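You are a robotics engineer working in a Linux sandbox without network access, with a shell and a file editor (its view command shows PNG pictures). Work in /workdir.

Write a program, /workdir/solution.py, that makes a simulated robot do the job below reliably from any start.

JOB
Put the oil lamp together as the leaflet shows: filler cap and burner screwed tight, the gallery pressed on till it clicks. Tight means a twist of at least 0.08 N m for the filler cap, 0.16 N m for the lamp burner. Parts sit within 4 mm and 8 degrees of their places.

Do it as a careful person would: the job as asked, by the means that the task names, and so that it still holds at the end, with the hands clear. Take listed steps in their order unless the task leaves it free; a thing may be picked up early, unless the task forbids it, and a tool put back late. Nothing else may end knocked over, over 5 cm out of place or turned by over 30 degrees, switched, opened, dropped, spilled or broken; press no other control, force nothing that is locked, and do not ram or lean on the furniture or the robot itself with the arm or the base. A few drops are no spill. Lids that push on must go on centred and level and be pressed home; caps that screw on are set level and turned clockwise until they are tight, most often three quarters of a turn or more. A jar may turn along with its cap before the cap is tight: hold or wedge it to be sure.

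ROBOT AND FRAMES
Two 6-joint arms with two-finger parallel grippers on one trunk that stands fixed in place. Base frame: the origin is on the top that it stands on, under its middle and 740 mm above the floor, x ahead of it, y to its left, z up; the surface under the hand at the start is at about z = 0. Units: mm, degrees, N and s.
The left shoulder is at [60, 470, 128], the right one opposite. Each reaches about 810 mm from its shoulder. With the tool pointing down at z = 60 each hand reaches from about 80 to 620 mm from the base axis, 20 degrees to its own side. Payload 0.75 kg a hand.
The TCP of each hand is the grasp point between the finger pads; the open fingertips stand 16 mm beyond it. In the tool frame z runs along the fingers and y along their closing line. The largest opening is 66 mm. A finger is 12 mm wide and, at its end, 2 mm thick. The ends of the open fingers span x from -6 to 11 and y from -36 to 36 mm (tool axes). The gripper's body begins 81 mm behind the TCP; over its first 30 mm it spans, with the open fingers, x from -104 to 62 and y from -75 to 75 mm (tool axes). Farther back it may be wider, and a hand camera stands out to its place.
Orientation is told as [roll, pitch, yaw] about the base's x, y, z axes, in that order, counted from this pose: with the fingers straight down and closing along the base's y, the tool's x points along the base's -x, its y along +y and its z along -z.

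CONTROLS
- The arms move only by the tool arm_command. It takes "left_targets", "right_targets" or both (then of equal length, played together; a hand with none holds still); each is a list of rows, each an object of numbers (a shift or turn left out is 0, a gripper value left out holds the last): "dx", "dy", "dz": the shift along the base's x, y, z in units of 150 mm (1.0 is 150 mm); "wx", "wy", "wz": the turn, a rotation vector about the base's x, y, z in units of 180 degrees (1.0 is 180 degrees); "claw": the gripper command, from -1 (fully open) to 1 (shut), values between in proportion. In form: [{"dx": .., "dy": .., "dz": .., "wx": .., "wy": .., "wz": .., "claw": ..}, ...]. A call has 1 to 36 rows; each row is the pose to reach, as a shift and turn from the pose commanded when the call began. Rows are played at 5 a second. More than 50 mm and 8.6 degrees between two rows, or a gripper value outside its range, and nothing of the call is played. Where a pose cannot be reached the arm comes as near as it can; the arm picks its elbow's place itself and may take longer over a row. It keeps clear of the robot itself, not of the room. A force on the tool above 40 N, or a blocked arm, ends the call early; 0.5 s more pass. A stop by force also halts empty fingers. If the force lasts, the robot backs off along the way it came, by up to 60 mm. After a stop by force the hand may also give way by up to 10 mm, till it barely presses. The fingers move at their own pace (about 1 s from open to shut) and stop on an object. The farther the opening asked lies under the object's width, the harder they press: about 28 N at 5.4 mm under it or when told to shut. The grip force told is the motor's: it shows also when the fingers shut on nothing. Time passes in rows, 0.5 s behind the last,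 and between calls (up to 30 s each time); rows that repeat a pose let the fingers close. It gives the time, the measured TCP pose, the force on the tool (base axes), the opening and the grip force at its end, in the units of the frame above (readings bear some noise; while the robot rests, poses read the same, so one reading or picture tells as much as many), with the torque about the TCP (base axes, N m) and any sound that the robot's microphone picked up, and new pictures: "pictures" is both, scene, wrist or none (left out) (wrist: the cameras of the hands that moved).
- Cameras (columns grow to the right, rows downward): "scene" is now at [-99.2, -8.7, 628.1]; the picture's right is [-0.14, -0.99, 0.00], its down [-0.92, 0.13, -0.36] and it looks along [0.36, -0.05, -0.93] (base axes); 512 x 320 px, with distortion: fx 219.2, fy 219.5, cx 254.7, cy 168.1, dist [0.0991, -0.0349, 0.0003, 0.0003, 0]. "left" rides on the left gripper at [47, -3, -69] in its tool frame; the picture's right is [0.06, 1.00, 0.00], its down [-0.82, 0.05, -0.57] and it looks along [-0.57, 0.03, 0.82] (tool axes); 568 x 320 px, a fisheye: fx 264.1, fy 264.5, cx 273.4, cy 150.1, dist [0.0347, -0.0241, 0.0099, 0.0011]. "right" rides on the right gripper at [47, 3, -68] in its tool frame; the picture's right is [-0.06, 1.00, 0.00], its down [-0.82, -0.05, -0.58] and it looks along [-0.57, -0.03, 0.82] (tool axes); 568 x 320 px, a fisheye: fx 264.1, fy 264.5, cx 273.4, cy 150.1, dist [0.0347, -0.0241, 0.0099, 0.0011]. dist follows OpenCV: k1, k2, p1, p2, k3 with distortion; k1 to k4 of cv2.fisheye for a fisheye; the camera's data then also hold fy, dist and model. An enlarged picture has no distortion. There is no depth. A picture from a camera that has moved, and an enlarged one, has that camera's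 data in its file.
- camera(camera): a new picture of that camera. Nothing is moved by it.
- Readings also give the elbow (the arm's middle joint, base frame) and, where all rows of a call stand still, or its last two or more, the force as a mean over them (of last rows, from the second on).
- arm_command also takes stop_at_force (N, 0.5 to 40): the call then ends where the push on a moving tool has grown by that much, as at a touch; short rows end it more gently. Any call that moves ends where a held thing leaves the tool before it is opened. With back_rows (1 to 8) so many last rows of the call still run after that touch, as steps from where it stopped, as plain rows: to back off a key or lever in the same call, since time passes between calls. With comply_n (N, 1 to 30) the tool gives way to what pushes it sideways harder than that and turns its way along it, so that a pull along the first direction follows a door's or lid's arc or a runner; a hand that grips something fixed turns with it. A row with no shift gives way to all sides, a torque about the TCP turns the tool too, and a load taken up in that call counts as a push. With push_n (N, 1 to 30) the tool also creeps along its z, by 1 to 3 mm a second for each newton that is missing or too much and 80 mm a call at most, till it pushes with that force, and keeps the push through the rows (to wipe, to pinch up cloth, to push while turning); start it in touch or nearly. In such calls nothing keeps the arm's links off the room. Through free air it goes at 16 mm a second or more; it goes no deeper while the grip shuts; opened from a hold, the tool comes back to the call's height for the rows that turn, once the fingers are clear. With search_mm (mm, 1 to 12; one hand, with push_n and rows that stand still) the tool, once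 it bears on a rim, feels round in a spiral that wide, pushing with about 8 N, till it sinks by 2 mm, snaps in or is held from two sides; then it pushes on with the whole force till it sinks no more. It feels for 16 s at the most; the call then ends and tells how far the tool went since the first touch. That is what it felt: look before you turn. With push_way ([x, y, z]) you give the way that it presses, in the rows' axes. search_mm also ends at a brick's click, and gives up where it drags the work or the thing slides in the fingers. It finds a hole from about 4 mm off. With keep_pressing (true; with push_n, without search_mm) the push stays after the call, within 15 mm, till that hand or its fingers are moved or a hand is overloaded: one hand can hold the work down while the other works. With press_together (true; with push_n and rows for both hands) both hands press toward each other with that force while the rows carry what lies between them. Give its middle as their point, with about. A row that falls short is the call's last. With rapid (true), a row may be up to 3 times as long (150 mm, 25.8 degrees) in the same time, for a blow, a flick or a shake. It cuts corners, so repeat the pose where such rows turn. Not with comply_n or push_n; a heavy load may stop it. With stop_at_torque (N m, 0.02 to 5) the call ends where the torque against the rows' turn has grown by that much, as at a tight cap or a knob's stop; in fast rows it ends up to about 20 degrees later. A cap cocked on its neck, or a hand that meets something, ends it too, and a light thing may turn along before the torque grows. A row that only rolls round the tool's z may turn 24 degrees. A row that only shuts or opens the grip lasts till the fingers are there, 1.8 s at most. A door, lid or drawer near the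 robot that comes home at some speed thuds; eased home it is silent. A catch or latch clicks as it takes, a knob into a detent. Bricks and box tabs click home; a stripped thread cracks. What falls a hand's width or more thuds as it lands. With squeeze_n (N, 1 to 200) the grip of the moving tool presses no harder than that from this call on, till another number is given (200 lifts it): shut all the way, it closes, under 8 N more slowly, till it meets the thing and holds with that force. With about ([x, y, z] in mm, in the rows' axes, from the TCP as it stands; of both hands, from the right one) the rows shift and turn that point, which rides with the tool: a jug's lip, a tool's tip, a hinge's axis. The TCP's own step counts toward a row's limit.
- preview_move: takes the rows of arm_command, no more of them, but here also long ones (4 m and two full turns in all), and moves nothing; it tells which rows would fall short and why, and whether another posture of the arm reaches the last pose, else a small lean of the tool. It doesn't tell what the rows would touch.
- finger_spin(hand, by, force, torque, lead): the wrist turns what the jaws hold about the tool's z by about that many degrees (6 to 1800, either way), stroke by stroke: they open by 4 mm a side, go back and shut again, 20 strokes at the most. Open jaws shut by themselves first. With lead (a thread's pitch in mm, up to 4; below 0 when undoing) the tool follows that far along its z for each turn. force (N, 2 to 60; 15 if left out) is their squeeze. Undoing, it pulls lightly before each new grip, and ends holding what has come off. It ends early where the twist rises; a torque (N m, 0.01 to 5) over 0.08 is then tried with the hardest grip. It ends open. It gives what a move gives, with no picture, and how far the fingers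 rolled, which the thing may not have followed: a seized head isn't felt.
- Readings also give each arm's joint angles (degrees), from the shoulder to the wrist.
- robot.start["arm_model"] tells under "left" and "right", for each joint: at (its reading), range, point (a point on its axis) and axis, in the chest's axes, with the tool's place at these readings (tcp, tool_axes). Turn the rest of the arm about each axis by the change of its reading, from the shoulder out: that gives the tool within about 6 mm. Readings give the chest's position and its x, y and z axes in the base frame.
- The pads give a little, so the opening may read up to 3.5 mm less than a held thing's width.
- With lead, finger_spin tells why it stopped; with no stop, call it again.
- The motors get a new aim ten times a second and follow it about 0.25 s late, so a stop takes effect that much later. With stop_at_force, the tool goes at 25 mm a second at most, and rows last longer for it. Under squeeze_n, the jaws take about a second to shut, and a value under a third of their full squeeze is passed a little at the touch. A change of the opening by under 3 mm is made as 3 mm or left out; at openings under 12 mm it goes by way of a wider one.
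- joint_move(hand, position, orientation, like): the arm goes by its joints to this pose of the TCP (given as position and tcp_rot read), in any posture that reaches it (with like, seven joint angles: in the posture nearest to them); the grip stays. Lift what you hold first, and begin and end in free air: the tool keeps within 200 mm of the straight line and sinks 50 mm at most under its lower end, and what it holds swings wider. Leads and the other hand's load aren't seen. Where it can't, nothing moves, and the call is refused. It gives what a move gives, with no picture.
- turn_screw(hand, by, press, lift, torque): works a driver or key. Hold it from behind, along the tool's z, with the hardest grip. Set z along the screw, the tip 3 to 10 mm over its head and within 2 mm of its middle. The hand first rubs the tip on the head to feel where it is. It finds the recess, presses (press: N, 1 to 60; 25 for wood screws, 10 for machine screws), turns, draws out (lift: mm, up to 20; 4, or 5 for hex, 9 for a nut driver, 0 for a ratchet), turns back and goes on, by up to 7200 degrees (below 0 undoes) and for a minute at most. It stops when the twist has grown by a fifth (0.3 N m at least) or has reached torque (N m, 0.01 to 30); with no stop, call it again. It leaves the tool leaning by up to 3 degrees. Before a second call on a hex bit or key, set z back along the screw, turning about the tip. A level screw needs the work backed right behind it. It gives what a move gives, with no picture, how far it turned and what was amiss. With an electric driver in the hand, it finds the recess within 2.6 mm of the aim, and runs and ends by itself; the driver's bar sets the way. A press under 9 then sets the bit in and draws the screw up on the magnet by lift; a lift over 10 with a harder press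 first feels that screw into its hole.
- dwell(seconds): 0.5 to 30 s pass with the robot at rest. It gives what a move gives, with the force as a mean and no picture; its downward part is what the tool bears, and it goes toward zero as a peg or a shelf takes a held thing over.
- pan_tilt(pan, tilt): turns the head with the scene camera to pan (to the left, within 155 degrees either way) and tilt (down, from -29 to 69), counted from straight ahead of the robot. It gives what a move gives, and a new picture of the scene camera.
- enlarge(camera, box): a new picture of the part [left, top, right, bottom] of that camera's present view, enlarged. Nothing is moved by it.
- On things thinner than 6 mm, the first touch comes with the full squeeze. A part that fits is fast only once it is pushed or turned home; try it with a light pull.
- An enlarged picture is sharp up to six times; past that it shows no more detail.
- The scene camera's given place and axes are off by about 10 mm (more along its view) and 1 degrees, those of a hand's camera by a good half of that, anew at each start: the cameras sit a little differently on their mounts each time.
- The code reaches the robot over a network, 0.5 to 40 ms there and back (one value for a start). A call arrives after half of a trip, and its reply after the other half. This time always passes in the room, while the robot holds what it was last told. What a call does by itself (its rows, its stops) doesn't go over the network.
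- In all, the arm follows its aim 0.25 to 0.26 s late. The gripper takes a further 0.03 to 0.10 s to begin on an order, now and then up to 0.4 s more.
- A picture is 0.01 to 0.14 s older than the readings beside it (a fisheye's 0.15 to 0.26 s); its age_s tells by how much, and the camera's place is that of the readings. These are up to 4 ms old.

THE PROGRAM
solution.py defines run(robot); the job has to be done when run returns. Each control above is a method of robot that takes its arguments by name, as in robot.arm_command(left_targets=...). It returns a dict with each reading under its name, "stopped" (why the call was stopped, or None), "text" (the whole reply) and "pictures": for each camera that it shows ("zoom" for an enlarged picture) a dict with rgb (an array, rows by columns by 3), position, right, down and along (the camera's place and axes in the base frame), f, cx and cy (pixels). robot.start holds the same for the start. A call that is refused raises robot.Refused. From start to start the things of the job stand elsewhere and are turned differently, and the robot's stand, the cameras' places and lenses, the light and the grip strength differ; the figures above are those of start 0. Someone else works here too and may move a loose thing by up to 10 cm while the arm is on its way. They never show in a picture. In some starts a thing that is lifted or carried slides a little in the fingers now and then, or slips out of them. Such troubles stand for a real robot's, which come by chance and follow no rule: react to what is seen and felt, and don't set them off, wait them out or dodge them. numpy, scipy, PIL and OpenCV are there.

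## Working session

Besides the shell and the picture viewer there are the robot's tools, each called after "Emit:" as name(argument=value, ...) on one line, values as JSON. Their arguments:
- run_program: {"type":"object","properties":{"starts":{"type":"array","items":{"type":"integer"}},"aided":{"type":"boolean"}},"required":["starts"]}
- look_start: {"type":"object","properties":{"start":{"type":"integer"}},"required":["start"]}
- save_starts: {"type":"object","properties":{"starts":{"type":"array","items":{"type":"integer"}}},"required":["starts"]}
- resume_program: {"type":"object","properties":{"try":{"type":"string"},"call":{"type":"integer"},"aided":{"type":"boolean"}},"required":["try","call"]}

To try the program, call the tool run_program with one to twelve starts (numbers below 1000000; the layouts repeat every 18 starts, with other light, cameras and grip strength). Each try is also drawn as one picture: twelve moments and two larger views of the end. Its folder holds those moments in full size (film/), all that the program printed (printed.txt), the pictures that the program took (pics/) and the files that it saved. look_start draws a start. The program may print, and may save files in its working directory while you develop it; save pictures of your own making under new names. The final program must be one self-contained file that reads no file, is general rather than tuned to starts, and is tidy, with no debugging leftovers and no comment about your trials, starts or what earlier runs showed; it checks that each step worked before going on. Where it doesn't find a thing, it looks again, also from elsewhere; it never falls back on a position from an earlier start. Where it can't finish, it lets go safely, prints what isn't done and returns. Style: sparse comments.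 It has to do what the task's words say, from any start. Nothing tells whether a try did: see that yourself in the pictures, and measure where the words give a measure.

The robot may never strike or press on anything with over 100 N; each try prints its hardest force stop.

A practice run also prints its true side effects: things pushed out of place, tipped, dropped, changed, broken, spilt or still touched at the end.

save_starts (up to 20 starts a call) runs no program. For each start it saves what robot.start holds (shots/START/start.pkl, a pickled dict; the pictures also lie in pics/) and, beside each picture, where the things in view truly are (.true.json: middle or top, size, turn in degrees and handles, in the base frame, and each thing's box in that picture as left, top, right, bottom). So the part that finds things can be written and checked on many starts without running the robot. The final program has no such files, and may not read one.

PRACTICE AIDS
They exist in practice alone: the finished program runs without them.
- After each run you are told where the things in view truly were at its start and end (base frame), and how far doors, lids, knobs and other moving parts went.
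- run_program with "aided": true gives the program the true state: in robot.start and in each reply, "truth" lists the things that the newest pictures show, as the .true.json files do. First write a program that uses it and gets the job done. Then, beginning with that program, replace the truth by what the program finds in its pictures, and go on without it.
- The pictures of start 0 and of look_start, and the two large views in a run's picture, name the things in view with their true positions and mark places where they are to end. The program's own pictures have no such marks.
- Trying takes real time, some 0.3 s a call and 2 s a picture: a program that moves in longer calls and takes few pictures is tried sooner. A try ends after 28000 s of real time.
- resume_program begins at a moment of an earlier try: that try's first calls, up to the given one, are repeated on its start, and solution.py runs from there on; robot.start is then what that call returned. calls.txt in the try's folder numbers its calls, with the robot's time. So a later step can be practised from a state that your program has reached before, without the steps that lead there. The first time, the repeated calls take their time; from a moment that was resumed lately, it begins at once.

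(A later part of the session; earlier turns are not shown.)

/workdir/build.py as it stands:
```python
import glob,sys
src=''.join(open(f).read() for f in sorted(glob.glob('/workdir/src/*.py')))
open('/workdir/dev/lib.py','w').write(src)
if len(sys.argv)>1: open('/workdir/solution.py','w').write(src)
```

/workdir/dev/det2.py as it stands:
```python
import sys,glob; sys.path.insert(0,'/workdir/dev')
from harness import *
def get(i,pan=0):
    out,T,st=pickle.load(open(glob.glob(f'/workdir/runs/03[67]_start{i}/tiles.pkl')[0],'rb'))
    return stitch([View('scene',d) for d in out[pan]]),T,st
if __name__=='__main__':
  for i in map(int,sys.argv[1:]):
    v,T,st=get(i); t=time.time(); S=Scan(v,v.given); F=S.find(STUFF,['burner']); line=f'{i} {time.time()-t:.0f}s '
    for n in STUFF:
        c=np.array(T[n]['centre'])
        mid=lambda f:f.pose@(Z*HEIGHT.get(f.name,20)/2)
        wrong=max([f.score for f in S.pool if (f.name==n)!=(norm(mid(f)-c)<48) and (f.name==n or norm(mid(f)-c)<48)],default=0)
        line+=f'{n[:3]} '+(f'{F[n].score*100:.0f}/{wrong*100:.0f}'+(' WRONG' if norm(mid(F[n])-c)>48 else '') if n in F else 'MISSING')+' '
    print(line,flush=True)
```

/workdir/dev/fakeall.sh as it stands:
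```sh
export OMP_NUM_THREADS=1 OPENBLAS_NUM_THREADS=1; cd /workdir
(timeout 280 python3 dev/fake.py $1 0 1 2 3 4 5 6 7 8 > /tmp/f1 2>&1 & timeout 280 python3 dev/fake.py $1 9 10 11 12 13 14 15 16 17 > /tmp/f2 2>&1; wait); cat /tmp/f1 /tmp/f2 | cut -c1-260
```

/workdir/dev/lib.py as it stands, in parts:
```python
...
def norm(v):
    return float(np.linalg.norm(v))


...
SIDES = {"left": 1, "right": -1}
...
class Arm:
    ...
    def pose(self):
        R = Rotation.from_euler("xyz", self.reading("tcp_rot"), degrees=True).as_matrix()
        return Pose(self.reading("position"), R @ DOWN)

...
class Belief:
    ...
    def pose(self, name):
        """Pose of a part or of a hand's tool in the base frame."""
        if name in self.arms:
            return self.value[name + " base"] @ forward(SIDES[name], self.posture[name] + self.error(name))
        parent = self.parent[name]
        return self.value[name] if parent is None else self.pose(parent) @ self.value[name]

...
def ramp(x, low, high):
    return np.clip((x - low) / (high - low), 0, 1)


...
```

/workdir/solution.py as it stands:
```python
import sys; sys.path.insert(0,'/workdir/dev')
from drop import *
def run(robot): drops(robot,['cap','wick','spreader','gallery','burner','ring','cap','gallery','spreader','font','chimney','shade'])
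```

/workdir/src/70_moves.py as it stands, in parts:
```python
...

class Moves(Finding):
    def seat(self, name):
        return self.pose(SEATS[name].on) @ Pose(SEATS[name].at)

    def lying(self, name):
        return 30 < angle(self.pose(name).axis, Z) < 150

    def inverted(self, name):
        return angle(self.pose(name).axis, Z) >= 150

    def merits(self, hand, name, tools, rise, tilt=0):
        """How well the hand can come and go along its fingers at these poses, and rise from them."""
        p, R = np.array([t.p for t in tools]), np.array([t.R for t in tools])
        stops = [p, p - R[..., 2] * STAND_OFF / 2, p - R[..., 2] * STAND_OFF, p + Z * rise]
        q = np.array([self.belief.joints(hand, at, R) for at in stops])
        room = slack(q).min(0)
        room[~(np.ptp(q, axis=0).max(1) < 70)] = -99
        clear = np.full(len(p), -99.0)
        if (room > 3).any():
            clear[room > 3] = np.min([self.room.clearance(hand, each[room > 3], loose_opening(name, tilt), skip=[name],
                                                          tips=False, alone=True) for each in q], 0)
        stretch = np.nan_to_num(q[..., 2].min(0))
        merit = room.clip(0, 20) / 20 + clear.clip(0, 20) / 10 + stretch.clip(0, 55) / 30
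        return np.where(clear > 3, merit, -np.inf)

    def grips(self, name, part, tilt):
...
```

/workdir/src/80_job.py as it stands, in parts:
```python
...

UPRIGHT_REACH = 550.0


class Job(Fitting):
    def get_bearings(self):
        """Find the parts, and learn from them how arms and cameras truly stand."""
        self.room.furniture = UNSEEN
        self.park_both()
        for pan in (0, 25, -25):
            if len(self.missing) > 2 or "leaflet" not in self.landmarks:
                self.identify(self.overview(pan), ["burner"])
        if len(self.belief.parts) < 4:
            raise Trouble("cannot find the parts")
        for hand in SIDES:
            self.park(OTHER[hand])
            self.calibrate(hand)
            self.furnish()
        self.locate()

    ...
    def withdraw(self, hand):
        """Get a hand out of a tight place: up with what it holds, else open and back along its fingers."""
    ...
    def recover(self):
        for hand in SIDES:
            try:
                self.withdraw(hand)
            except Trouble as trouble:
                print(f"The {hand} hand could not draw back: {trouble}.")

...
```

```bash
cd /workdir && python3 - <<'E'
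import re
def sub(f,a,b,n=1):
    s=open(f).read(); assert s.count(a)>=1,(f,a); open(f,'w').write(s.replace(a,b) if n==0 else s.replace(a,b,n))
sub('src/70_moves.py','''class Moves(Finding):
''','''class Moves(Finding):
    def __init__(self, robot):
        super().__init__(robot)
        self.snags = {hand: [] for hand in SIDES}
        self.origin = None

''')
sub('src/70_moves.py','''        return np.where(clear > 3, merit, -np.inf)
''','''        for snag in self.snags[hand]:
            merit -= (np.linalg.norm(p - snag.p, axis=1) < 40) * ramp(np.einsum("nij,ij->n", R, snag.R), 2.7, 3)
        return np.where(clear > 3, merit, -np.inf)
''')
sub('src/80_job.py','''        for hand in SIDES:
            try:
                self.withdraw(hand)
''','''        for hand in SIDES:
            self.snags[hand].append(self.pose(hand))
            try:
                self.withdraw(hand)
''')
sub('src/80_job.py','except Trouble as trouble','except FAULTS as trouble',0)
sub('src/80_job.py','UPRIGHT_REACH = 550.0\n','UPRIGHT_REACH = 550.0\nFAULTS = (Trouble, ArithmeticError, LookupError, ValueError, cv2.error)\n')
E
python3 build.py && bash dev/fakeall.sh 0; cat dev/det5.py
```

```text
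Traceback (most recent call last):
  File "/workdir/dev/fake.py", line 70, in <module>
    with contextlib.redirect_stdout(o): J.assemble()
                                        ~~~~~~~~~~^^
  File "/workdir/dev/lib.py", line 2195, in assemble
    self.persist(self.get_bearings, 2)
    ~~~~~~~~~~~~^^^^^^^^^^^^^^^^^^^^^^
  File "/workdir/dev/lib.py", line 2163, in persist
    return step()
  File "/workdir/dev/lib.py", line 2065, in get_bearings
    self.calibrate(hand)
    ~~~~~~~~~~~~~~^^^^^^
  File "/workdir/dev/lib.py", line 1345, in calibrate
    if self.find_fingers(hand) > least:
       ~~~~~~~~~~~~~~~~~^^^^^^
  File "/workdir/dev/lib.py", line 1332, in find_fingers
    u, ahead, dark, light = (view.pixels((points - mount.p - shifts[:, None]) @ mount.R)
    ^^^^^^^^^^^^^^^^^^^^^
  File "/workdir/dev/lib.py", line 1332, in <genexpr>
    u, ahead, dark, light = (view.pixels((points - mount.p - shifts[:, None]) @ mount.R)
                             ^^^^^^^^^^^
AttributeError: 'NoneType' object has no attribute 'pixels'
Traceback (most recent call last):
  File "/workdir/dev/fake.py", line 70, in <module>
    with contextlib.redirect_stdout(o): J.assemble()
                                        ~~~~~~~~~~^^
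  File "/workdir/dev/lib.py", line 2195, in assemble
    self.persist(self.get_bearings, 2)
    ~~~~~~~~~~~~^^^^^^^^^^^^^^^^^^^^^^
  File "/workdir/dev/lib.py", line 2163, in persist
    return step()
  File "/workdir/dev/lib.py", line 2065, in get_bearings
    self.calibrate(hand)
    ~~~~~~~~~~~~~~^^^^^^
  File "/workdir/dev/lib.py", line 1345, in calibrate
    if self.find_fingers(hand) > least:
       ~~~~~~~~~~~~~~~~~^^^^^^
  File "/workdir/dev/lib.py", line 1332, in find_fingers
    u, ahead, dark, light = (view.pixels((points - mount.p - shifts[:, None]) @ mount.R)
    ^^^^^^^^^^^^^^^^^^^^^
  File "/workdir/dev/lib.py", line 1332, in <genexpr>
    u, ahead, dark, light = (view.pixels((points - mount.p - shifts[:, None]) @ mount.R)
                             ^^^^^^^^^^^
AttributeError: 'NoneType' object has no attribute 'pixels'
# offline: first overview through Job.identify
from det2 import *
class R:
    class Refused(Exception): pass
    start=pickle.load(open('/workdir/shots/0/start.pkl','rb'))
for i in map(int,sys.argv[1:]):
    v,T,st=get(i); t=time.time(); J=Job(R); J.link.state.update(st); J.head=v.given
    J.identify(v,['burner']); B=J.belief; d=B.pose('stand').p-T['stand']['centre']
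    print(i,f'{time.time()-t:.0f}s',J.missing,list(J.landmarks),[n for n in B.parts if norm((B.pose(n)@(Z*HEIGHT[n]/2)-d-T[n]['centre'])[:2])>25],flush=True)
```

```bash
cd /workdir && cat dev/fake.py
```

```text
"""Kinematic stand-in: checks planning on the layouts, no pictures."""
import sys,json,glob; sys.path.insert(0,'/workdir/dev')
from harness import *
import lib
class Robot:
    class Refused(Exception): pass
    def __init__(s,i): s.start=pickle.load(open(f'/workdir/shots/{i}/start.pkl','rb'))
def setq(a,q):
    p=forward(a.side,q); S=a.link.state
    S[a.name+'_position']=p.p+a.shoulder; S[a.name+'_tcp_rot']=Rotation.from_matrix(p.R@DOWN).as_euler('xyz',degrees=True)
    S[a.name+'_joint angles']=np.insert(q,2,0); a.aim=p
def fplay(a,path,hold=2,opening=None,**k):
    setq(a,path[-1]); a.link.rows+=len(path)
    if opening is not None: a.link.state[a.name+'_opening']=opening
def fsettle(a,opening=None,**k):
    if opening is not None: a.link.state[a.name+'_opening']=opening
def froll(a,deg,step,**k):
    q=a.q; q[5]-=a.side*deg; setq(a,q)
Arm.play=fplay; Arm.settle=fsettle; Arm.roll=froll; Arm.send=lambda *a,**k:None
class Fake(Job):
    def __init__(s,i,rng=None,wild=False):
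        super().__init__(Robot(i)); s.wild=wild; s.link.rows=0; s.log=[]; s.rng=rng
        T={}
        for f in glob.glob(f'/workdir/runs/03[67]_start{i+18}/tiles.pkl'): T=pickle.load(open(f,'rb'))[1]
        s.T=T
        if rng:
            for h in SIDES:
                s.belief.value[h+' joints']=rng.normal(size=6)*[.3,.4,.4,1.5,2,2]
                s.belief.value[h+' base']=s.belief.value[h+' base'].shifted(rng.normal(size=3)*[6,3,2])
    def overview(s,pan): return None
    def identify(s,view,tipped):
        T=s.T
        for n in SHAPES:
            t=T[n]
            if t['tilt']<30: s.belief.put(n,Pose(np.r_[t['centre'][:2],0],about(2,t['yaw'])),[1]*6)
            else:
                r=rests(n)[1]; hd=s.rng.uniform(0,360) if s.wild else t['yaw']-57; R=about(2,hd); p=Pose(R=R)@r; m=p@(Z*34); s.belief.put(n,p.shifted((np.array(t['centre'])-m)*[1,1,0]),[1]*6)
        s.landmarks={'leaflet':0,'block':0}; s.furnish()
    def landmark(s,n,h):
        c=np.array(s.T[n]['centre'],float)
        return c if n=='block' else np.array([[c[0]-93,c[1]+y,0] for y in (-210,0,220)])
    def picture(s,*a): return None
    def observe(s,v,names=None): return {n:1 for n in s.belief.parts}
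    def refresh(s): return False
    def mark(s,n): s.belief.marked.add(n)
    def creep(s,hand,goal,line,point=(0,0,0),push=5):
        s.glide(hand,goal); return 0
    def close_on(s,hand,n):
        s.arms[hand].settle=lambda *a,**k:None; s.link.state[hand+'_opening']=hold(n,angle((s.pose(hand).inv@s.pose(n)).axis,-Z)).width-1.5
        super().close_on(hand,n); del s.arms[hand].settle
    def take(s,n,plan):
        s.log.append(f'{n[:3]}:{plan.hand[0].upper()}{angle(plan.grip.axis,-Z):.0f}'); super().take(n,plan)
    def watch(s,h,n):
        r=super().watch(h,n); s.log[-1]+='' if r else '(blind)'; return r
    def press(s,*a): pass
    def stroke(s,hand,n):
        sp=s.roll_room(hand,n)[0]-25; s.arms[hand].roll(max(sp,0),8); s.turned=getattr(s,'turned',0)+max(sp,0); s.k=getattr(s,'k',0)+1
        if s.turned>1080: s.log[-1]+=f'x{s.k}e{s.arms[hand].q[2]:.0f}'; s.turned=s.k=0; return True
        return False
    def tighten(s,*a): return 1
    def snap(s,n):
        h=super().snap(n); s.link.heard='snap'; s.log[-1]+=f'+{h[0]}{angle(s.pose(h).axis,-Z):.0f}'; return h
    def check_seat(s,h,n): s.belief.put(n,Pose(SEATS[n].at,s.belief.value[n].R),[.3]*6,SEATS[n].on)
HEAD={}
if __name__=='__main__':
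    import io,contextlib
    seed=int(sys.argv[1])
    for i in map(int,sys.argv[2:]):
        t=time.time(); J=Fake(i,np.random.default_rng(seed*100+i),seed>=10); o=io.StringIO()
        with contextlib.redirect_stdout(o): J.assemble()
        print(i,f'{time.time()-t:.0f}s',J.link.rows,' '.join(J.log),*[l for l in o.getvalue().split('\n') if l and 'is on' not in l and 'put together' not in l][:4],flush=True)
```

```bash
cd /workdir && sed -i 's/    def refresh(s): return False/    def refresh(s): return False\n    def find_fingers(s,h): return 1/' dev/fake.py && bash dev/fakeall.sh 0; cd dev && (timeout 250 python3 det5.py 18 19 20 21 22 23 24 25 26 > /tmp/d1 2>&1 & timeout 250 python3 det5.py 27 28 29 30 31 32 33 34 35 > /tmp/d2 2>&1; wait); cat /tmp/d1 /tmp/d2
```

```text
0 13s 1681 fon:L0 cap:R0x4e86 bur:R108 bur:R66 bur:L0x5e65 rin:L0 wic:R0 spr:R10 gal:R0+r0 chi:R30 sha:R60
1 16s 1730 fon:L0 cap:R0x5e76 bur:R108 bur:R62 bur:R0x5e51 rin:L0 wic:R10 spr:R10 gal:R10+l0 chi:R30 sha:R60
2 18s 1786 fon:L0 cap:L0x5e104 bur:R128 bur:R62 bur:R0x5e61 rin:L0 wic:L0 spr:L0 gal:R10+l0 chi:L30 sha:R60
3 12s 1704 fon:L0 cap:R0x4e47 bur:R62 bur:L0x5e88 rin:L0 wic:R20 spr:L0 gal:R20+l0 chi:R30 sha:R60
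4 16s 1654 fon:L10 cap:R0x5e81 bur:R62 bur:R0x4e59 rin:L10 wic:R10 spr:L10 gal:R10+r0 chi:L30 sha:R60
5 12s 1745 fon:L10 cap:L10 cap:R0x4e86 bur:R62 bur:R0x5e69 rin:L10 wic:R10 spr:L20 gal:R20+r0 chi:R30 sha:R60
6 12s 1839 fon:L0 cap:R0 cap:L0x5e84 bur:L108 bur:R66 bur:L0x5e63 rin:L0 wic:R40 spr:L30 gal:R20+l0 chi:L30 sha:R60
7 12s 1744 fon:L0 cap:R0 cap:L0x5e83 bur:R62 bur:L0x4e61 rin:L10 wic:L30 spr:L10 gal:L40+l0 chi:R40 sha:R60
8 13s 1846 fon:L0 cap:L10 cap:L0x4e89 bur:R108 bur:R62 bur:L0x5e86 rin:L0 wic:R20 spr:L20 gal:L20+l0 chi:L30 sha:R60
9 9s 1783 fon:L0 cap:L0x5e78 bur:R108 bur:R62 bur:L0x5e54 rin:L10 wic:R40 spr:L10 gal:L10+l0 chi:R50 sha:R60
10 12s 1630 fon:L0 cap:L0x5e79 bur:R62 bur:R0x5e54 rin:L10 wic:R10 spr:R10 gal:L10+l0 chi:R30 sha:R60
11 11s 1647 fon:L20 cap:R0x5e86 bur:R62 bur:R0x5e66 rin:L30 wic:R0 spr:R10 gal:R10+r0 chi:R30 sha:R60
12 11s 1676 fon:L20 cap:R0x4e88 bur:R118 bur:R62 bur:R0x4e76 rin:L30 wic:R0 spr:R0 gal:R0+r0 chi:R30 sha:R60
13 14s 1757 fon:L0 cap:L0x5e85 bur:R158 bur:R66 bur:L0x5e65 rin:L0 wic:L10 spr:L10 gal:R30+l0 chi:R40 sha:R60
14 14s 1605 fon:L10 cap:R0x5e76 bur:R62 bur:R0x5e52 rin:L10 wic:R10 spr:R40 gal:R10+r12 chi:R30 sha:R60
15 13s 1704 fon:L0 cap:R0x4e88 bur:R62 bur:R0x5e76 rin:L0 wic:L0 spr:R0 gal:R0+r0 chi:L30 sha:R60
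16 10s 1623 fon:L0 cap:R0x4e92 bur:R0x5e81 rin:L0 wic:R0 spr:R0 gal:R0+r0 chi:R30 sha:R60
17 15s 1714 fon:L0 cap:R0 cap:L0x4e111 bur:R66 bur:L0x5e98 rin:L0 wic:L0 spr:L20 gal:R30+l0 chi:L30 sha:R60
18 5s [] ['leaflet', 'block'] []
19 5s ['chimney'] ['leaflet', 'block'] []
20 5s [] ['leaflet', 'block'] []
21 5s [] ['leaflet', 'block'] []
22 7s [] ['leaflet', 'block'] []
23 6s [] ['leaflet', 'block'] []
24 5s [] ['leaflet', 'block'] []
25 8s [] ['leaflet', 'block'] []
26 5s [] ['leaflet', 'block'] []
27 5s [] ['leaflet', 'block'] []
28 6s [] ['leaflet', 'block'] []
29 8s [] ['leaflet', 'block'] []
30 5s [] ['leaflet', 'block'] []
31 9s [] ['leaflet', 'block'] []
32 7s [] ['leaflet', 'block'] []
33 6s [] ['leaflet', 'block'] []
34 6s [] ['leaflet', 'block'] []
35 3s [] ['leaflet', 'block'] []
```

```bash
cd /workdir && printf "import sys; sys.path.insert(0,'/workdir/dev')\nfrom go import *\ndef run(robot): go(robot)\n" > solution.py; df -h /workdir | tail -1; du -sh runs
```

```text
/dev/vda        252G  5.7G   76G   7% /
4.2G	runs
```

Emit:
run_program(starts=[36,55,39,40,41,42,43,44], aided=true)

```text
start 36: the program ran to its end; ended at 1104 s after 827 calls; force stops 0; side effects: none; picture: runs/042_start36/film.png
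truly, at the start (base frame, mm): iron lamp stand middle [244.0, -6.0, 13.0], turned -98.0 degrees; brass lamp font middle [114.0, 200.0, 30.0], turned -25.0 degrees; shade ring middle [308.0, 244.0, 6.0], turned -100.0 degrees; round wick middle [99.0, -141.0, 13.0], turned -26.0 degrees; flame spreader middle [379.0, -199.0, 16.0], turned 174.0 degrees; glass chimney middle [92.0, -231.0, 75.0], turned -21.0 degrees; green lamp shade middle [352.0, -330.0, 44.0], turned 121.0 degrees; filler cap middle [367.0, -88.0, 8.0], turned 21.0 degrees; lamp burner middle [235.0, -176.0, 14.0], turned 160.0 degrees; chimney gallery middle [212.0, -393.0, 14.0], turned -97.0 degrees; drilled block middle [383.0, 80.0, 10.0], turned -90.0 degrees; oil lamp leaflet middle [554.0, 183.0, 133.0], turned -94.0 degrees
truly, at the end (base frame, mm): iron lamp stand middle [244.0, -7.0, 13.0], turned -98.0 degrees; brass lamp font middle [244.0, -6.0, 40.0], turned -102.0 degrees; shade ring middle [244.0, -7.0, 92.0], turned -179.0 degrees; flame spreader middle [244.0, -6.0, 128.0], turned -141.0 degrees; glass chimney middle [243.0, -6.0, 184.0], turned -35.0 degrees; green lamp shade middle [244.0, -5.0, 133.0], turned -177.0 degrees; filler cap middle [233.0, -55.0, 62.0], turned 68.0 degrees; lamp burner middle [237.0, -6.0, 96.0], turned -84.0 degrees
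   [33] bearings 66s
   errs {'sta': [4.0, -0.0], 'fon': [4.0, 1.0], 'cap': [5.0, 0.0], 'bur': [10.0, 2.0], 'rin': [4.0, 1.0], 'wic': [4.0, 0.0], 'spr': [5.0, -1.0], 'gal': [5.0, -0.0], 'chi': [3.0, -0.0], 'sha': [5.0, -1.0]}
   [36] grasp font left 0
The font is on.
   [83] 51s truth [244.0, -8.0, 40.0] t0 [10.0, 70.0] est [247.9  -7.5  40. ]
   [84] grasp cap right 0
The cap bore a twist of 0.20 N m.
The cap bore a twist of 0.23 N m.
The cap is on.
   [214] 157s truth [243.0, -56.0, 62.0] t0 [54.0, 69.0] est [248.1 -56.6  60.8]
   [215] grasp burner right 109
   [243] grasp burner left 66
   [273] grasp burner left 0
The burner bore a twist of 0.26 N m.
The burner bore a twist of 0.28 N m.
The burner is on.
   [422] 247s truth [235.0, -8.0, 96.0] t0 [62.0, 130.0] est [247.4  -7.4  96.5]
   [424] grasp ring left 0
The ring is on.
   [473] 59s truth [243.0, -8.0, 92.0] t0 [86.0, 98.0] est [246.1  -7.1  92.1]
   [474] grasp wick right 0
The wick is on.
   [532] 62s truth [243.0, -7.0, 119.0] t0 [106.0, 132.0] est [246.9  -7.4 118.4]
   [533] grasp spreader right 10
The spreader is on.
   [589] 65s truth [243.0, -8.0, 128.0] t0 [112.0, 145.0] est [247.4  -8.1 128.4]
   [590] grasp gallery right 0
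   >> 686 arm_command heard: snap
The gallery is on.
   [689] 104s truth [243.0, -6.0, 110.0] t0 [96.0, 124.0] est [247.1  -7.1 110.1]
   [690] grasp chimney right 30
Trying again: the chimney caught on the way down.
   [736] ov141
The chimney is on.
   [773] 121s truth [243.0, -5.0, 184.0] t0 [109.0, 259.0] est [247.3  -5.8 184.3]
   [774] grasp shade right 60
The shade is on.
   [823] 84s truth [244.0, -5.0, 133.0] t0 [89.0, 177.0] est [247.6  -6.3 133. ]
The lamp is put together.
   [823] ov171
total 1025s, robot 1103.6, calls 827

start 55: the program ran to its end; ended at 1087 s after 802 calls; force stops 0; side effects: none; picture: runs/042_start55/film.png
truly, at the start (base frame, mm): iron lamp stand middle [175.0, 60.0, 13.0], turned -88.0 degrees; brass lamp font middle [-26.0, 303.0, 30.0], turned 95.0 degrees; shade ring middle [196.0, 338.0, 6.0], turned -83.0 degrees; round wick middle [354.0, -52.0, 13.0], turned -55.0 degrees; flame spreader middle [202.0, -69.0, 16.0], turned 84.0 degrees; glass chimney middle [-159.0, -80.0, 75.0], turned 72.0 degrees; green lamp shade middle [227.0, -208.0, 44.0], turned 96.0 degrees; filler cap middle [49.0, 68.0, 8.0], turned -126.0 degrees; lamp burner middle [22.0, -105.0, 14.0], turned -152.0 degrees; chimney gallery middle [30.0, -291.0, 14.0], turned -161.0 degrees; drilled block middle [283.0, 180.0, 10.0], turned -90.0 degrees; oil lamp leaflet middle [456.0, 340.0, 133.0], turned -92.0 degrees
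truly, at the end (base frame, mm): iron lamp stand middle [175.0, 60.0, 13.0], turned -88.0 degrees; brass lamp font middle [-26.0, 303.0, 30.0], turned 95.0 degrees; shade ring middle [196.0, 338.0, 6.0], turned -83.0 degrees; round wick middle [354.0, -52.0, 13.0], turned -55.0 degrees; flame spreader middle [202.0, -69.0, 16.0], turned 84.0 degrees; glass chimney middle [-159.0, -80.0, 75.0], turned 72.0 degrees; green lamp shade middle [227.0, -208.0, 44.0], turned 96.0 degrees; filler cap middle [49.0, 68.0, 8.0], turned -126.0 degrees; lamp burner middle [22.0, -105.0, 14.0], turned -152.0 degrees; chimney gallery middle [30.0, -291.0, 14.0], turned -161.0 degrees; oil lamp leaflet middle [456.0, 340.0, 133.0], turned -92.0 degrees; drilled block middle [283.0, 180.0, 10.0], turned -90.0 degrees
   [65] bearings 114s
   errs {'sta': [4.0, -0.0], 'fon': [4.0, 0.0], 'cap': [4.0, -0.0], 'bur': [6.0, 5.0], 'rin': [5.0, 0.0], 'wic': [5.0, -1.0], 'spr': [4.0, -1.0], 'gal': [2.0, -1.0], 'chi': [3.0, 1.0], 'sha': [3.0, -1.0]}
   [120] grasp font left 0
Trying again: things have been moved.
   [182] ov25
   [185] grasp font left 0
Trying again: things have been moved.
   [247] ov29
   [250] grasp font left 0
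Trying again: things have been moved.
   [296] ov32
   [358] grasp font left 0
Trying again: things have been moved.
   [420] ov40
   [432] grasp font left 0
Trying again: things have been moved.
   [444] ov44
   [506] grasp font left 0
Trying again: things have been moved.
   [568] ov52
   [630] grasp font left 0
Trying again: things have been moved.
   [676] ov59
   [738] grasp font left 0
Giving up: things have been moved.
Not put on: font, cap, burner, ring, wick, spreader, gallery, chimney, shade.
   [800] ov67
total 1034s, robot 1086.6, calls 802

start 39: the program ran to its end; ended at 994 s after 752 calls; force stops 0; side effects: none; picture: runs/042_start39/film.png
truly, at the start (base frame, mm): iron lamp stand middle [234.0, 68.0, 13.0], turned -10.0 degrees; brass lamp font middle [185.0, 272.0, 30.0], turned 152.0 degrees; shade ring middle [384.0, 269.0, 6.0], turned -98.0 degrees; round wick middle [462.0, -13.0, 13.0], turned 112.0 degrees; flame spreader middle [380.0, 152.0, 16.0], turned -176.0 degrees; glass chimney middle [531.0, -45.0, 75.0], turned -143.0 degrees; green lamp shade middle [485.0, -220.0, 44.0], turned 176.0 degrees; filler cap middle [279.0, -64.0, 8.0], turned 146.0 degrees; lamp burner middle [296.0, -360.0, 14.0], turned -66.0 degrees; chimney gallery middle [350.0, -182.0, 14.0], turned 56.0 degrees; drilled block middle [433.0, 130.0, 10.0], turned -90.0 degrees; oil lamp leaflet middle [593.0, 242.0, 133.0], turned -90.0 degrees
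truly, at the end (base frame, mm): iron lamp stand middle [235.0, 66.0, 13.0], turned -11.0 degrees; brass lamp font middle [234.0, 67.0, 40.0], turned 122.0 degrees; shade ring middle [233.0, 66.0, 92.0], turned -127.0 degrees; flame spreader middle [234.0, 67.0, 128.0], turned 144.0 degrees; glass chimney middle [233.0, 67.0, 184.0], turned -121.0 degrees; green lamp shade middle [234.0, 67.0, 133.0], turned -117.0 degrees; filler cap middle [207.0, 109.0, 62.0], turned 88.0 degrees; lamp burner middle [228.0, 70.0, 96.0], turned -119.0 degrees; chimney gallery middle [234.0, 67.0, 110.0], turned 47.0 degrees
   [32] bearings 69s
   errs {'sta': [7.0, -4.0], 'fon': [9.0, -4.0], 'cap': [5.0, -4.0], 'bur': [-3.0, -3.0], 'rin': [9.0, -5.0], 'wic': [7.0, -7.0], 'spr': [9.0, -6.0], 'gal': [5.0, -6.0], 'chi': [7.0, -8.0], 'sha': [5.0, -8.0]}
   [35] grasp font left 0
The font is on.
   [81] 48s truth [233.0, 67.0, 40.0] t0 [10.0, 70.0] est [240.5  63.2  40. ]
   [82] grasp cap left 0
The cap bore a twist of 0.13 N m.
The cap bore a twist of 0.00 N m.
The cap bore a twist of 0.24 N m.
The cap bore a twist of 0.21 N m.
The cap is on.
   [246] 184s truth [208.0, 109.0, 62.0] t0 [54.0, 69.0] est [214.9 105.1  60.9]
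   [247] grasp burner right 62
   [277] grasp burner left 0
The burner bore a twist of 0.27 N m.
The burner bore a twist of 0.25 N m.
The burner is on.
   [412] 207s truth [228.0, 68.0, 96.0] t0 [62.0, 130.0] est [240.3  59.8  97.2]
   [414] grasp ring left 0
The ring is on.
   [463] 59s truth [235.0, 65.0, 92.0] t0 [86.0, 98.0] est [241.5  59.6  92.9]
   [464] grasp wick right 20
The wick is on.
   [514] 58s truth [235.0, 67.0, 119.0] t0 [106.0, 132.0] est [241.6  60.8 119.2]
   [515] grasp spreader left 0
The spreader is on.
   [564] 64s truth [235.0, 67.0, 128.0] t0 [112.0, 145.0] est [241.2  60.3 129.1]
   [565] grasp gallery right 20
   >> 644 arm_command heard: snap
The gallery is on.
   [647] 94s truth [235.0, 67.0, 110.0] t0 [96.0, 124.0] est [240.4  61.7 110.9]
   [648] grasp chimney right 30
The chimney is on.
   [700] 75s truth [233.0, 67.0, 184.0] t0 [109.0, 259.0] est [239.5  61.3 184.9]
   [701] grasp shade right 60
The shade is on.
   [748] 86s truth [234.0, 67.0, 133.0] t0 [89.0, 177.0] est [239.7  60.  133.6]
The lamp is put together.
   [748] ov160
total 951s, robot 993.8, calls 752

start 40: the program ran to its end; ended at 1073 s after 816 calls; force stops 0; side effects: none; picture: runs/042_start40/film.png
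truly, at the start (base frame, mm): iron lamp stand middle [315.0, -9.0, 13.0], turned -2.0 degrees; brass lamp font middle [190.0, 286.0, 30.0], turned -93.0 degrees; shade ring middle [390.0, 345.0, 6.0], turned -162.0 degrees; round wick middle [518.0, -97.0, 13.0], turned -116.0 degrees; flame spreader middle [437.0, 70.0, 16.0], turned 85.0 degrees; glass chimney middle [185.0, -99.0, 75.0], turned 0.0 degrees; green lamp shade middle [445.0, -316.0, 44.0], turned 104.0 degrees; filler cap middle [464.0, -74.0, 8.0], turned 97.0 degrees; lamp burner middle [292.0, -366.0, 14.0], turned -66.0 degrees; chimney gallery middle [62.0, -187.0, 14.0], turned 177.0 degrees; drilled block middle [433.0, 130.0, 10.0], turned -90.0 degrees; oil lamp leaflet middle [611.0, 270.0, 133.0], turned -90.0 degrees
truly, at the end (base frame, mm): iron lamp stand middle [317.0, -6.0, 13.0], turned -3.0 degrees; brass lamp font middle [318.0, -6.0, 40.0], turned -124.0 degrees; shade ring middle [318.0, -6.0, 92.0], turned 153.0 degrees; flame spreader middle [318.0, -6.0, 128.0], turned 57.0 degrees; glass chimney middle [318.0, -6.0, 184.0], turned 18.0 degrees; green lamp shade middle [319.0, -7.0, 133.0], turned 165.0 degrees; filler cap middle [290.0, -47.0, 62.0], turned 137.0 degrees; lamp burner middle [322.0, -11.0, 96.0], turned 34.0 degrees
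   [32] bearings 70s
   errs {'sta': [-2.0, -1.0], 'fon': [-2.0, -1.0], 'cap': [-2.0, -2.0], 'bur': [-9.0, 1.0], 'rin': [-1.0, -1.0], 'wic': [-2.0, -2.0], 'spr': [-1.0, -2.0], 'gal': [-3.0, -1.0], 'chi': [-3.0, -1.0], 'sha': [-3.0, -3.0]}
   [35] grasp font left 10
The font is on.
   [78] 48s truth [315.0, -10.0, 40.0] t0 [10.0, 70.0] est [312.8  -9.2  40. ]
   [79] grasp cap right 0
The cap bore a twist of 0.26 N m.
The cap bore a twist of 0.18 N m.
The cap is on.
   [221] 159s truth [294.0, -53.0, 62.0] t0 [54.0, 69.0] est [292.4 -53.9  60.9]
   [222] grasp burner right 62
   [251] grasp burner right 0
   >> 269 arm_command stopped in row 5 (right hand): the held thing left the tool; the commanded pose is now the measured one
Trying again: stopped in row 5 (right hand): the held thing left the tool; the commanded pose is now the measured one.
   [269] ov55
   [276] grasp burner right 0
The burner bore a twist of 0.24 N m.
The burner bore a twist of 0.25 N m.
The burner is on.
   [422] 243s truth [322.0, -12.0, 96.0] t0 [62.0, 130.0] est [314.7  -6.1  96.5]
   [424] grasp ring left 10
The ring is on.
   [474] 60s truth [318.0, -7.0, 92.0] t0 [86.0, 98.0] est [314.9  -6.2  92.7]
   [475] grasp wick right 10
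The wick is on.
   [533] 58s truth [319.0, -6.0, 119.0] t0 [106.0, 132.0] est [314.7  -6.4 118.9]
   [534] grasp spreader left 10
Trying again: the spreader caught on the way down.
   [569] ov119
The spreader is on.
   [615] 107s truth [318.0, -6.0, 128.0] t0 [112.0, 145.0] est [315.   -6.  128.8]
   [616] grasp gallery right 10
   >> 715 arm_command heard: snap
The gallery is on.
   [718] 108s truth [318.0, -6.0, 110.0] t0 [96.0, 124.0] est [313.7  -6.2 110.5]
   [719] grasp chimney left 30
The chimney is on.
   [765] 66s truth [317.0, -6.0, 184.0] t0 [109.0, 259.0] est [314.3  -5.9 184.6]
   [766] grasp shade right 60
The shade is on.
   [812] 80s truth [319.0, -7.0, 133.0] t0 [89.0, 177.0] est [314.3  -6.  133.2]
The lamp is put together.
   [812] ov174
total 1007s, robot 1072.5, calls 816

start 41: the program ran to its end; ended at 1152 s after 887 calls; force stops 0; side effects: none; picture: runs/042_start41/film.png
truly, at the start (base frame, mm): iron lamp stand middle [316.0, -46.0, 13.0], turned -89.0 degrees; brass lamp font middle [209.0, 153.0, 30.0], turned -19.0 degrees; shade ring middle [406.0, 272.0, 6.0], turned -10.0 degrees; round wick middle [441.0, -75.0, 13.0], turned -97.0 degrees; flame spreader middle [421.0, 104.0, 16.0], turned 43.0 degrees; glass chimney middle [218.0, -294.0, 75.0], turned 44.0 degrees; green lamp shade middle [490.0, -294.0, 44.0], turned 20.0 degrees; filler cap middle [463.0, 26.0, 8.0], turned 37.0 degrees; lamp burner middle [140.0, -124.0, 14.0], turned -91.0 degrees; chimney gallery middle [566.0, -143.0, 14.0], turned -123.0 degrees; drilled block middle [483.0, 80.0, 10.0], turned -90.0 degrees; oil lamp leaflet middle [641.0, 299.0, 133.0], turned -89.0 degrees
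truly, at the end (base frame, mm): iron lamp stand middle [317.0, -43.0, 13.0], turned -89.0 degrees; brass lamp font middle [317.0, -42.0, 40.0], turned -77.0 degrees; shade ring middle [318.0, -42.0, 92.0], turned -69.0 degrees; round wick middle [317.0, -41.0, 119.0], turned -86.0 degrees; flame spreader middle [318.0, -42.0, 128.0], turned 85.0 degrees; glass chimney middle [317.0, -41.0, 184.0], turned 23.0 degrees; green lamp shade middle [318.0, -42.0, 133.0], turned 68.0 degrees; filler cap middle [329.0, -91.0, 62.0], turned -51.0 degrees; lamp burner middle [320.0, -49.0, 96.0], turned 18.0 degrees; chimney gallery middle [317.0, -42.0, 110.0], turned -69.0 degrees
   [32] bearings 68s
   errs {'sta': [-1.0, 1.0], 'fon': [-1.0, 0.0], 'cap': [-1.0, 2.0], 'bur': [-5.0, 5.0], 'rin': [-2.0, 1.0], 'wic': [1.0, 1.0], 'spr': [-0.0, 1.0], 'gal': [-0.0, 0.0], 'chi': [-2.0, -1.0], 'sha': [-1.0, -0.0]}
   [35] grasp font left 10
The font is on.
   [95] 57s truth [316.0, -47.0, 40.0] t0 [10.0, 70.0] est [315.7 -43.9  40. ]
   [96] grasp cap left 10
   [125] grasp cap right 0
The cap bore a twist of 0.22 N m.
The cap bore a twist of 0.18 N m.
Trying again: the cap sits 3 mm aside, 1 mm high and 1 degrees askew.
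   [242] ov48
   [245] grasp cap right 0
The cap bore a twist of 0.18 N m.
The cap bore a twist of 0.21 N m.
The cap is on.
   [330] 259s truth [330.0, -92.0, 62.0] t0 [54.0, 69.0] est [328.4 -91.5  61.1]
   [331] grasp burner right 62
   >> 347 arm_command stopped in row 7 (right hand): the held thing left the tool; the commanded pose is now the measured one
Trying again: stopped in row 7 (right hand): the held thing left the tool; the commanded pose is now the measured one.
   [347] ov66
   [355] grasp burner right 62
   [385] grasp burner right 0
The burner bore a twist of 0.24 N m.
The burner bore a twist of 0.26 N m.
The burner is on.
   [527] 238s truth [320.0, -49.0, 96.0] t0 [62.0, 130.0] est [315.5 -41.8  96.4]
   [529] grasp ring left 20
The ring is on.
   [578] 71s truth [318.0, -43.0, 92.0] t0 [86.0, 98.0] est [316.3 -43.1  92. ]
   [579] grasp wick right 0
The wick is on.
   [637] 62s truth [318.0, -42.0, 119.0] t0 [106.0, 132.0] est [316.2 -41.8 118.2]
   [638] grasp spreader left 20
Trying again: the spreader is not where it was.
   [644] ov126
   [659] grasp spreader left 54
The spreader is on.
   [709] 88s truth [318.0, -43.0, 128.0] t0 [112.0, 145.0] est [315.9 -41.6 128.2]
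   [710] grasp gallery right 10
   >> 778 arm_command heard: snap
The gallery is on.
   [781] 94s truth [317.0, -42.0, 110.0] t0 [96.0, 124.0] est [315.3 -39.2 110.2]
   [782] grasp chimney right 30
The chimney is on.
   [834] 74s truth [317.0, -41.0, 184.0] t0 [109.0, 259.0] est [315.9 -39.9 184.3]
   [835] grasp shade right 60
The shade is on.
   [883] 80s truth [318.0, -42.0, 133.0] t0 [89.0, 177.0] est [316.6 -40.4 132.8]
The lamp is put together.
   [883] ov191
total 1097s, robot 1152.0, calls 887

start 42: the program ran to its end; ended at 1201 s after 918 calls; force stops 0; side effects: none; picture: runs/042_start42/film.png
truly, at the start (base frame, mm): iron lamp stand middle [363.0, 50.0, 13.0], turned -90.0 degrees; brass lamp font middle [140.0, 133.0, 30.0], turned -160.0 degrees; shade ring middle [466.0, 326.0, 6.0], turned -101.0 degrees; round wick middle [490.0, 31.0, 13.0], turned 174.0 degrees; flame spreader middle [568.0, 39.0, 16.0], turned 11.0 degrees; glass chimney middle [268.0, -129.0, 75.0], turned -107.0 degrees; green lamp shade middle [482.0, -237.0, 44.0], turned -154.0 degrees; filler cap middle [404.0, -92.0, 8.0], turned 34.0 degrees; lamp burner middle [206.0, -40.0, 14.0], turned 17.0 degrees; chimney gallery middle [315.0, -284.0, 14.0], turned 172.0 degrees; drilled block middle [483.0, 180.0, 10.0], turned -90.0 degrees; oil lamp leaflet middle [652.0, 328.0, 133.0], turned -90.0 degrees
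truly, at the end (base frame, mm): iron lamp stand middle [363.0, 49.0, 13.0], turned -90.0 degrees; brass lamp font middle [364.0, 48.0, 40.0], turned 125.0 degrees; shade ring middle [365.0, 48.0, 92.0], turned -162.0 degrees; round wick middle [364.0, 48.0, 119.0], turned 146.0 degrees; glass chimney middle [364.0, 48.0, 184.0], turned -75.0 degrees; green lamp shade middle [366.0, 48.0, 133.0], turned -92.0 degrees; filler cap middle [336.0, 89.0, 62.0], turned 129.0 degrees; lamp burner middle [358.0, 52.0, 96.0], turned -118.0 degrees
   [32] bearings 62s
   errs {'sta': [1.0, 6.0], 'fon': [-0.0, 3.0], 'cap': [2.0, 5.0], 'bur': [-2.0, -1.0], 'rin': [-1.0, 8.0], 'wic': [2.0, 7.0], 'spr': [2.0, 7.0], 'gal': [4.0, 4.0], 'chi': [3.0, 3.0], 'sha': [4.0, 6.0]}
   [35] grasp font left 0
The font is on.
   [80] 48s truth [363.0, 49.0, 40.0] t0 [10.0, 70.0] est [362.9  54.9  40. ]
   [81] grasp cap right 0
   [114] grasp cap left 0
The cap bore a twist of 0.21 N m.
The cap bore a twist of 0.21 N m.
The cap is on.
   [250] 201s truth [331.0, 86.0, 62.0] t0 [54.0, 69.0] est [329.4  89.2  60.7]
   [251] grasp burner left 109
   [280] grasp burner right 66
   [312] grasp burner left 0
The burner bore a twist of 0.27 N m.
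The burner bore a twist of 0.24 N m.
The burner is on.
   [464] 248s truth [358.0, 51.0, 96.0] t0 [62.0, 130.0] est [361.1  52.8  96.5]
   [466] grasp ring left 0
The ring is on.
   [525] 75s truth [365.0, 47.0, 92.0] t0 [86.0, 98.0] est [362.6  50.9  92.6]
   [526] grasp wick left 10
The wick is on.
   [572] 53s truth [365.0, 48.0, 119.0] t0 [106.0, 132.0] est [363.6  51.  118.8]
   [573] grasp spreader left 30
The spreader is on.
   [621] 58s truth [365.0, 47.0, 128.0] t0 [112.0, 145.0] est [363.8  50.9 128.8]
   [622] grasp gallery right 30
   >> 710 arm_command heard: snap
The gallery is on.
   [713] 95s truth [365.0, 49.0, 110.0] t0 [96.0, 124.0] est [361.3  53.3 110.6]
   [714] grasp chimney left 30
Trying again: the chimney caught on the way down.
   [760] ov151
Trying again: the chimney caught on the way down.
   [790] ov161
   [808] grasp chimney left 30
The chimney is on.
   [864] 219s truth [364.0, 48.0, 184.0] t0 [109.0, 259.0] est [362.6  51.  184.7]
   [865] grasp shade right 60
The shade is on.
   [914] 71s truth [366.0, 48.0, 133.0] t0 [89.0, 177.0] est [363.5  50.7 133.4]
The lamp is put together.
   [914] ov199
total 1139s, robot 1200.9, calls 918

start 43: the program ran to its end; ended at 1093 s after 875 calls; force stops 0; side effects: none; picture: runs/042_start43/film.png
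truly, at the start (base frame, mm): iron lamp stand middle [368.0, 53.0, 13.0], turned -91.0 degrees; brass lamp font middle [156.0, 111.0, 30.0], turned 78.0 degrees; shade ring middle [394.0, 367.0, 6.0], turned 173.0 degrees; round wick middle [251.0, -141.0, 13.0], turned 10.0 degrees; flame spreader middle [308.0, 174.0, 16.0], turned -96.0 degrees; glass chimney middle [486.0, -80.0, 75.0], turned 97.0 degrees; green lamp shade middle [412.0, -274.0, 44.0], turned -15.0 degrees; filler cap middle [316.0, -79.0, 8.0], turned 13.0 degrees; lamp burner middle [176.0, -105.0, 14.0], turned -83.0 degrees; chimney gallery middle [528.0, 22.0, 14.0], turned 38.0 degrees; drilled block middle [483.0, 180.0, 10.0], turned -90.0 degrees; oil lamp leaflet middle [662.0, 320.0, 133.0], turned -90.0 degrees
truly, at the end (base frame, mm): iron lamp stand middle [368.0, 52.0, 13.0], turned -92.0 degrees; brass lamp font middle [369.0, 51.0, 40.0], turned 103.0 degrees; shade ring middle [369.0, 50.0, 92.0], turned 100.0 degrees; round wick middle [369.0, 51.0, 119.0], turned 9.0 degrees; flame spreader middle [369.0, 51.0, 128.0], turned -67.0 degrees; glass chimney middle [369.0, 51.0, 184.0], turned 129.0 degrees; green lamp shade middle [370.0, 51.0, 133.0], turned -21.0 degrees; filler cap middle [358.0, 100.0, 62.0], turned 24.0 degrees; lamp burner middle [368.0, 44.0, 96.0], turned -5.0 degrees; chimney gallery middle [369.0, 51.0, 110.0], turned 5.0 degrees
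   [32] bearings 66s
   errs {'sta': [0.0, 3.0], 'fon': [-1.0, 1.0], 'cap': [1.0, 2.0], 'bur': [-3.0, 6.0], 'rin': [-2.0, 4.0], 'wic': [1.0, 2.0], 'spr': [-0.0, 3.0], 'gal': [1.0, 4.0], 'chi': [1.0, 4.0], 'sha': [3.0, 3.0]}
   [35] grasp font left 0
The font is on.
   [82] 50s truth [367.0, 52.0, 40.0] t0 [10.0, 70.0] est [366.8  55.9  40. ]
   [83] grasp cap right 0
   [115] grasp cap left 0
Trying again: the cap is not where it was.
   [121] ov37
   [128] grasp cap left 0
The cap bore a twist of 0.09 N m.
The cap bore a twist of 0.23 N m.
The cap bore a twist of 0.15 N m.
The cap is on.
   [291] 219s truth [344.0, 96.0, 62.0] t0 [54.0, 69.0] est [341.4  96.6  60.5]
   [292] grasp burner right 62
Trying again: the fingers missed the burner.
   [309] ov59
   [314] grasp burner right 62
   [346] grasp burner left 0
The burner bore a twist of 0.26 N m.
The burner bore a twist of 0.24 N m.
The burner is on.
   [501] 220s truth [368.0, 44.0, 96.0] t0 [62.0, 130.0] est [367.   52.8  95.9]
   [503] grasp ring left 10
The ring is on.
   [551] 53s truth [369.0, 50.0, 92.0] t0 [86.0, 98.0] est [367.9  51.7  91.8]
   [552] grasp wick left 20
The wick is on.
   [602] 56s truth [369.0, 51.0, 119.0] t0 [106.0, 132.0] est [369.  52. 118.]
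   [603] grasp spreader left 10
The spreader is on.
   [663] 63s truth [369.0, 51.0, 128.0] t0 [112.0, 145.0] est [368.8  52.1 128. ]
   [664] grasp gallery left 20
   >> 758 arm_command heard: snap
The gallery is on.
   [761] 94s truth [369.0, 51.0, 110.0] t0 [96.0, 124.0] est [368.4  52.1 109.8]
   [762] grasp chimney right 40
The chimney is on.
   [819] 72s truth [368.0, 52.0, 184.0] t0 [109.0, 259.0] est [368.8  52.5 183.8]
   [820] grasp shade right 60
The shade is on.
   [871] 87s truth [370.0, 51.0, 133.0] t0 [89.0, 177.0] est [368.6  51.3 132.6]
The lamp is put together.
   [871] ov164
total 988s, robot 1092.8, calls 875

start 44: the program ran to its end; ended at 1072 s after 818 calls; force stops 0; side effects: none; picture: runs/042_start44/film.png
truly, at the start (base frame, mm): iron lamp stand middle [282.0, 84.0, 13.0], turned -104.0 degrees; brass lamp font middle [229.0, 334.0, 30.0], turned -58.0 degrees; shade ring middle [413.0, 348.0, 6.0], turned -94.0 degrees; round wick middle [274.0, -322.0, 13.0], turned -137.0 degrees; flame spreader middle [300.0, -112.0, 16.0], turned -65.0 degrees; glass chimney middle [422.0, -28.0, 75.0], turned 95.0 degrees; green lamp shade middle [514.0, -144.0, 44.0], turned 80.0 degrees; filler cap middle [446.0, 33.0, 8.0], turned -125.0 degrees; lamp burner middle [392.0, -114.0, 14.0], turned 56.0 degrees; chimney gallery middle [169.0, -150.0, 14.0], turned -39.0 degrees; drilled block middle [433.0, 180.0, 10.0], turned -90.0 degrees; oil lamp leaflet middle [599.0, 248.0, 133.0], turned -89.0 degrees
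truly, at the end (base frame, mm): iron lamp stand middle [282.0, 82.0, 13.0], turned -103.0 degrees; brass lamp font middle [283.0, 81.0, 40.0], turned -135.0 degrees; shade ring middle [284.0, 81.0, 92.0], turned -118.0 degrees; round wick middle [284.0, 81.0, 119.0], turned -164.0 degrees; flame spreader middle [283.0, 81.0, 128.0], turned -77.0 degrees; glass chimney middle [284.0, 81.0, 184.0], turned 36.0 degrees; green lamp shade middle [283.0, 81.0, 133.0], turned 98.0 degrees; filler cap middle [247.0, 46.0, 62.0], turned 174.0 degrees; lamp burner middle [277.0, 84.0, 96.0], turned -117.0 degrees; chimney gallery middle [283.0, 81.0, 110.0], turned 7.0 degrees; drilled block middle [433.0, 180.0, 10.0], turned -90.0 degrees
   [34] bearings 61s
   errs {'sta': [1.0, -1.0], 'fon': [2.0, -0.0], 'cap': [2.0, -1.0], 'bur': [1.0, -8.0], 'rin': [2.0, -1.0], 'wic': [0.0, -2.0], 'spr': [1.0, -1.0], 'gal': [1.0, -1.0], 'chi': [1.0, -2.0], 'sha': [1.0, -2.0]}
   [37] grasp font left 0
The font is on.
   [83] 48s truth [282.0, 83.0, 40.0] t0 [10.0, 70.0] est [283.3  82.3  40. ]
   [84] grasp cap left 0
The cap bore a twist of 0.26 N m.
The cap bore a twist of 0.23 N m.
The cap is on.
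   [236] 170s truth [247.0, 47.0, 62.0] t0 [54.0, 69.0] est [248.2  45.7  60.8]
   [237] grasp burner right 109
   [265] grasp burner right 66
   [295] grasp burner left 0
The burner bore a twist of 0.24 N m.
The burner bore a twist of 0.29 N m.
The burner is on.
   [429] 219s truth [277.0, 85.0, 96.0] t0 [62.0, 130.0] est [282.5  82.   96.7]
   [431] grasp ring left 0
The ring is on.
   [479] 56s truth [284.0, 81.0, 92.0] t0 [86.0, 98.0] est [283.9  81.4  92.3]
   [480] grasp wick right 20
The wick is on.
   [541] 61s truth [284.0, 82.0, 119.0] t0 [106.0, 132.0] est [283.8  82.8 118.6]
   [542] grasp spreader left 20
The spreader is on.
   [591] 60s truth [283.0, 81.0, 128.0] t0 [112.0, 145.0] est [283.9  82.7 128.6]
   [592] grasp gallery left 20
   >> 669 arm_command heard: snap
The gallery is on.
   [672] 88s truth [283.0, 82.0, 110.0] t0 [96.0, 124.0] est [284.1  82.4 110.3]
   [673] grasp chimney left 30
Trying again: the chimney caught on the way down.
   [716] ov141
The chimney is on.
   [764] 124s truth [284.0, 81.0, 184.0] t0 [109.0, 259.0] est [283.6  81.5 184.5]
   [765] grasp shade right 60
The shade is on.
   [814] 85s truth [283.0, 81.0, 133.0] t0 [89.0, 177.0] est [283.8  81.6 133.1]
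The lamp is put together.
   [814] ov170
total 979s, robot 1072.4, calls 818
```

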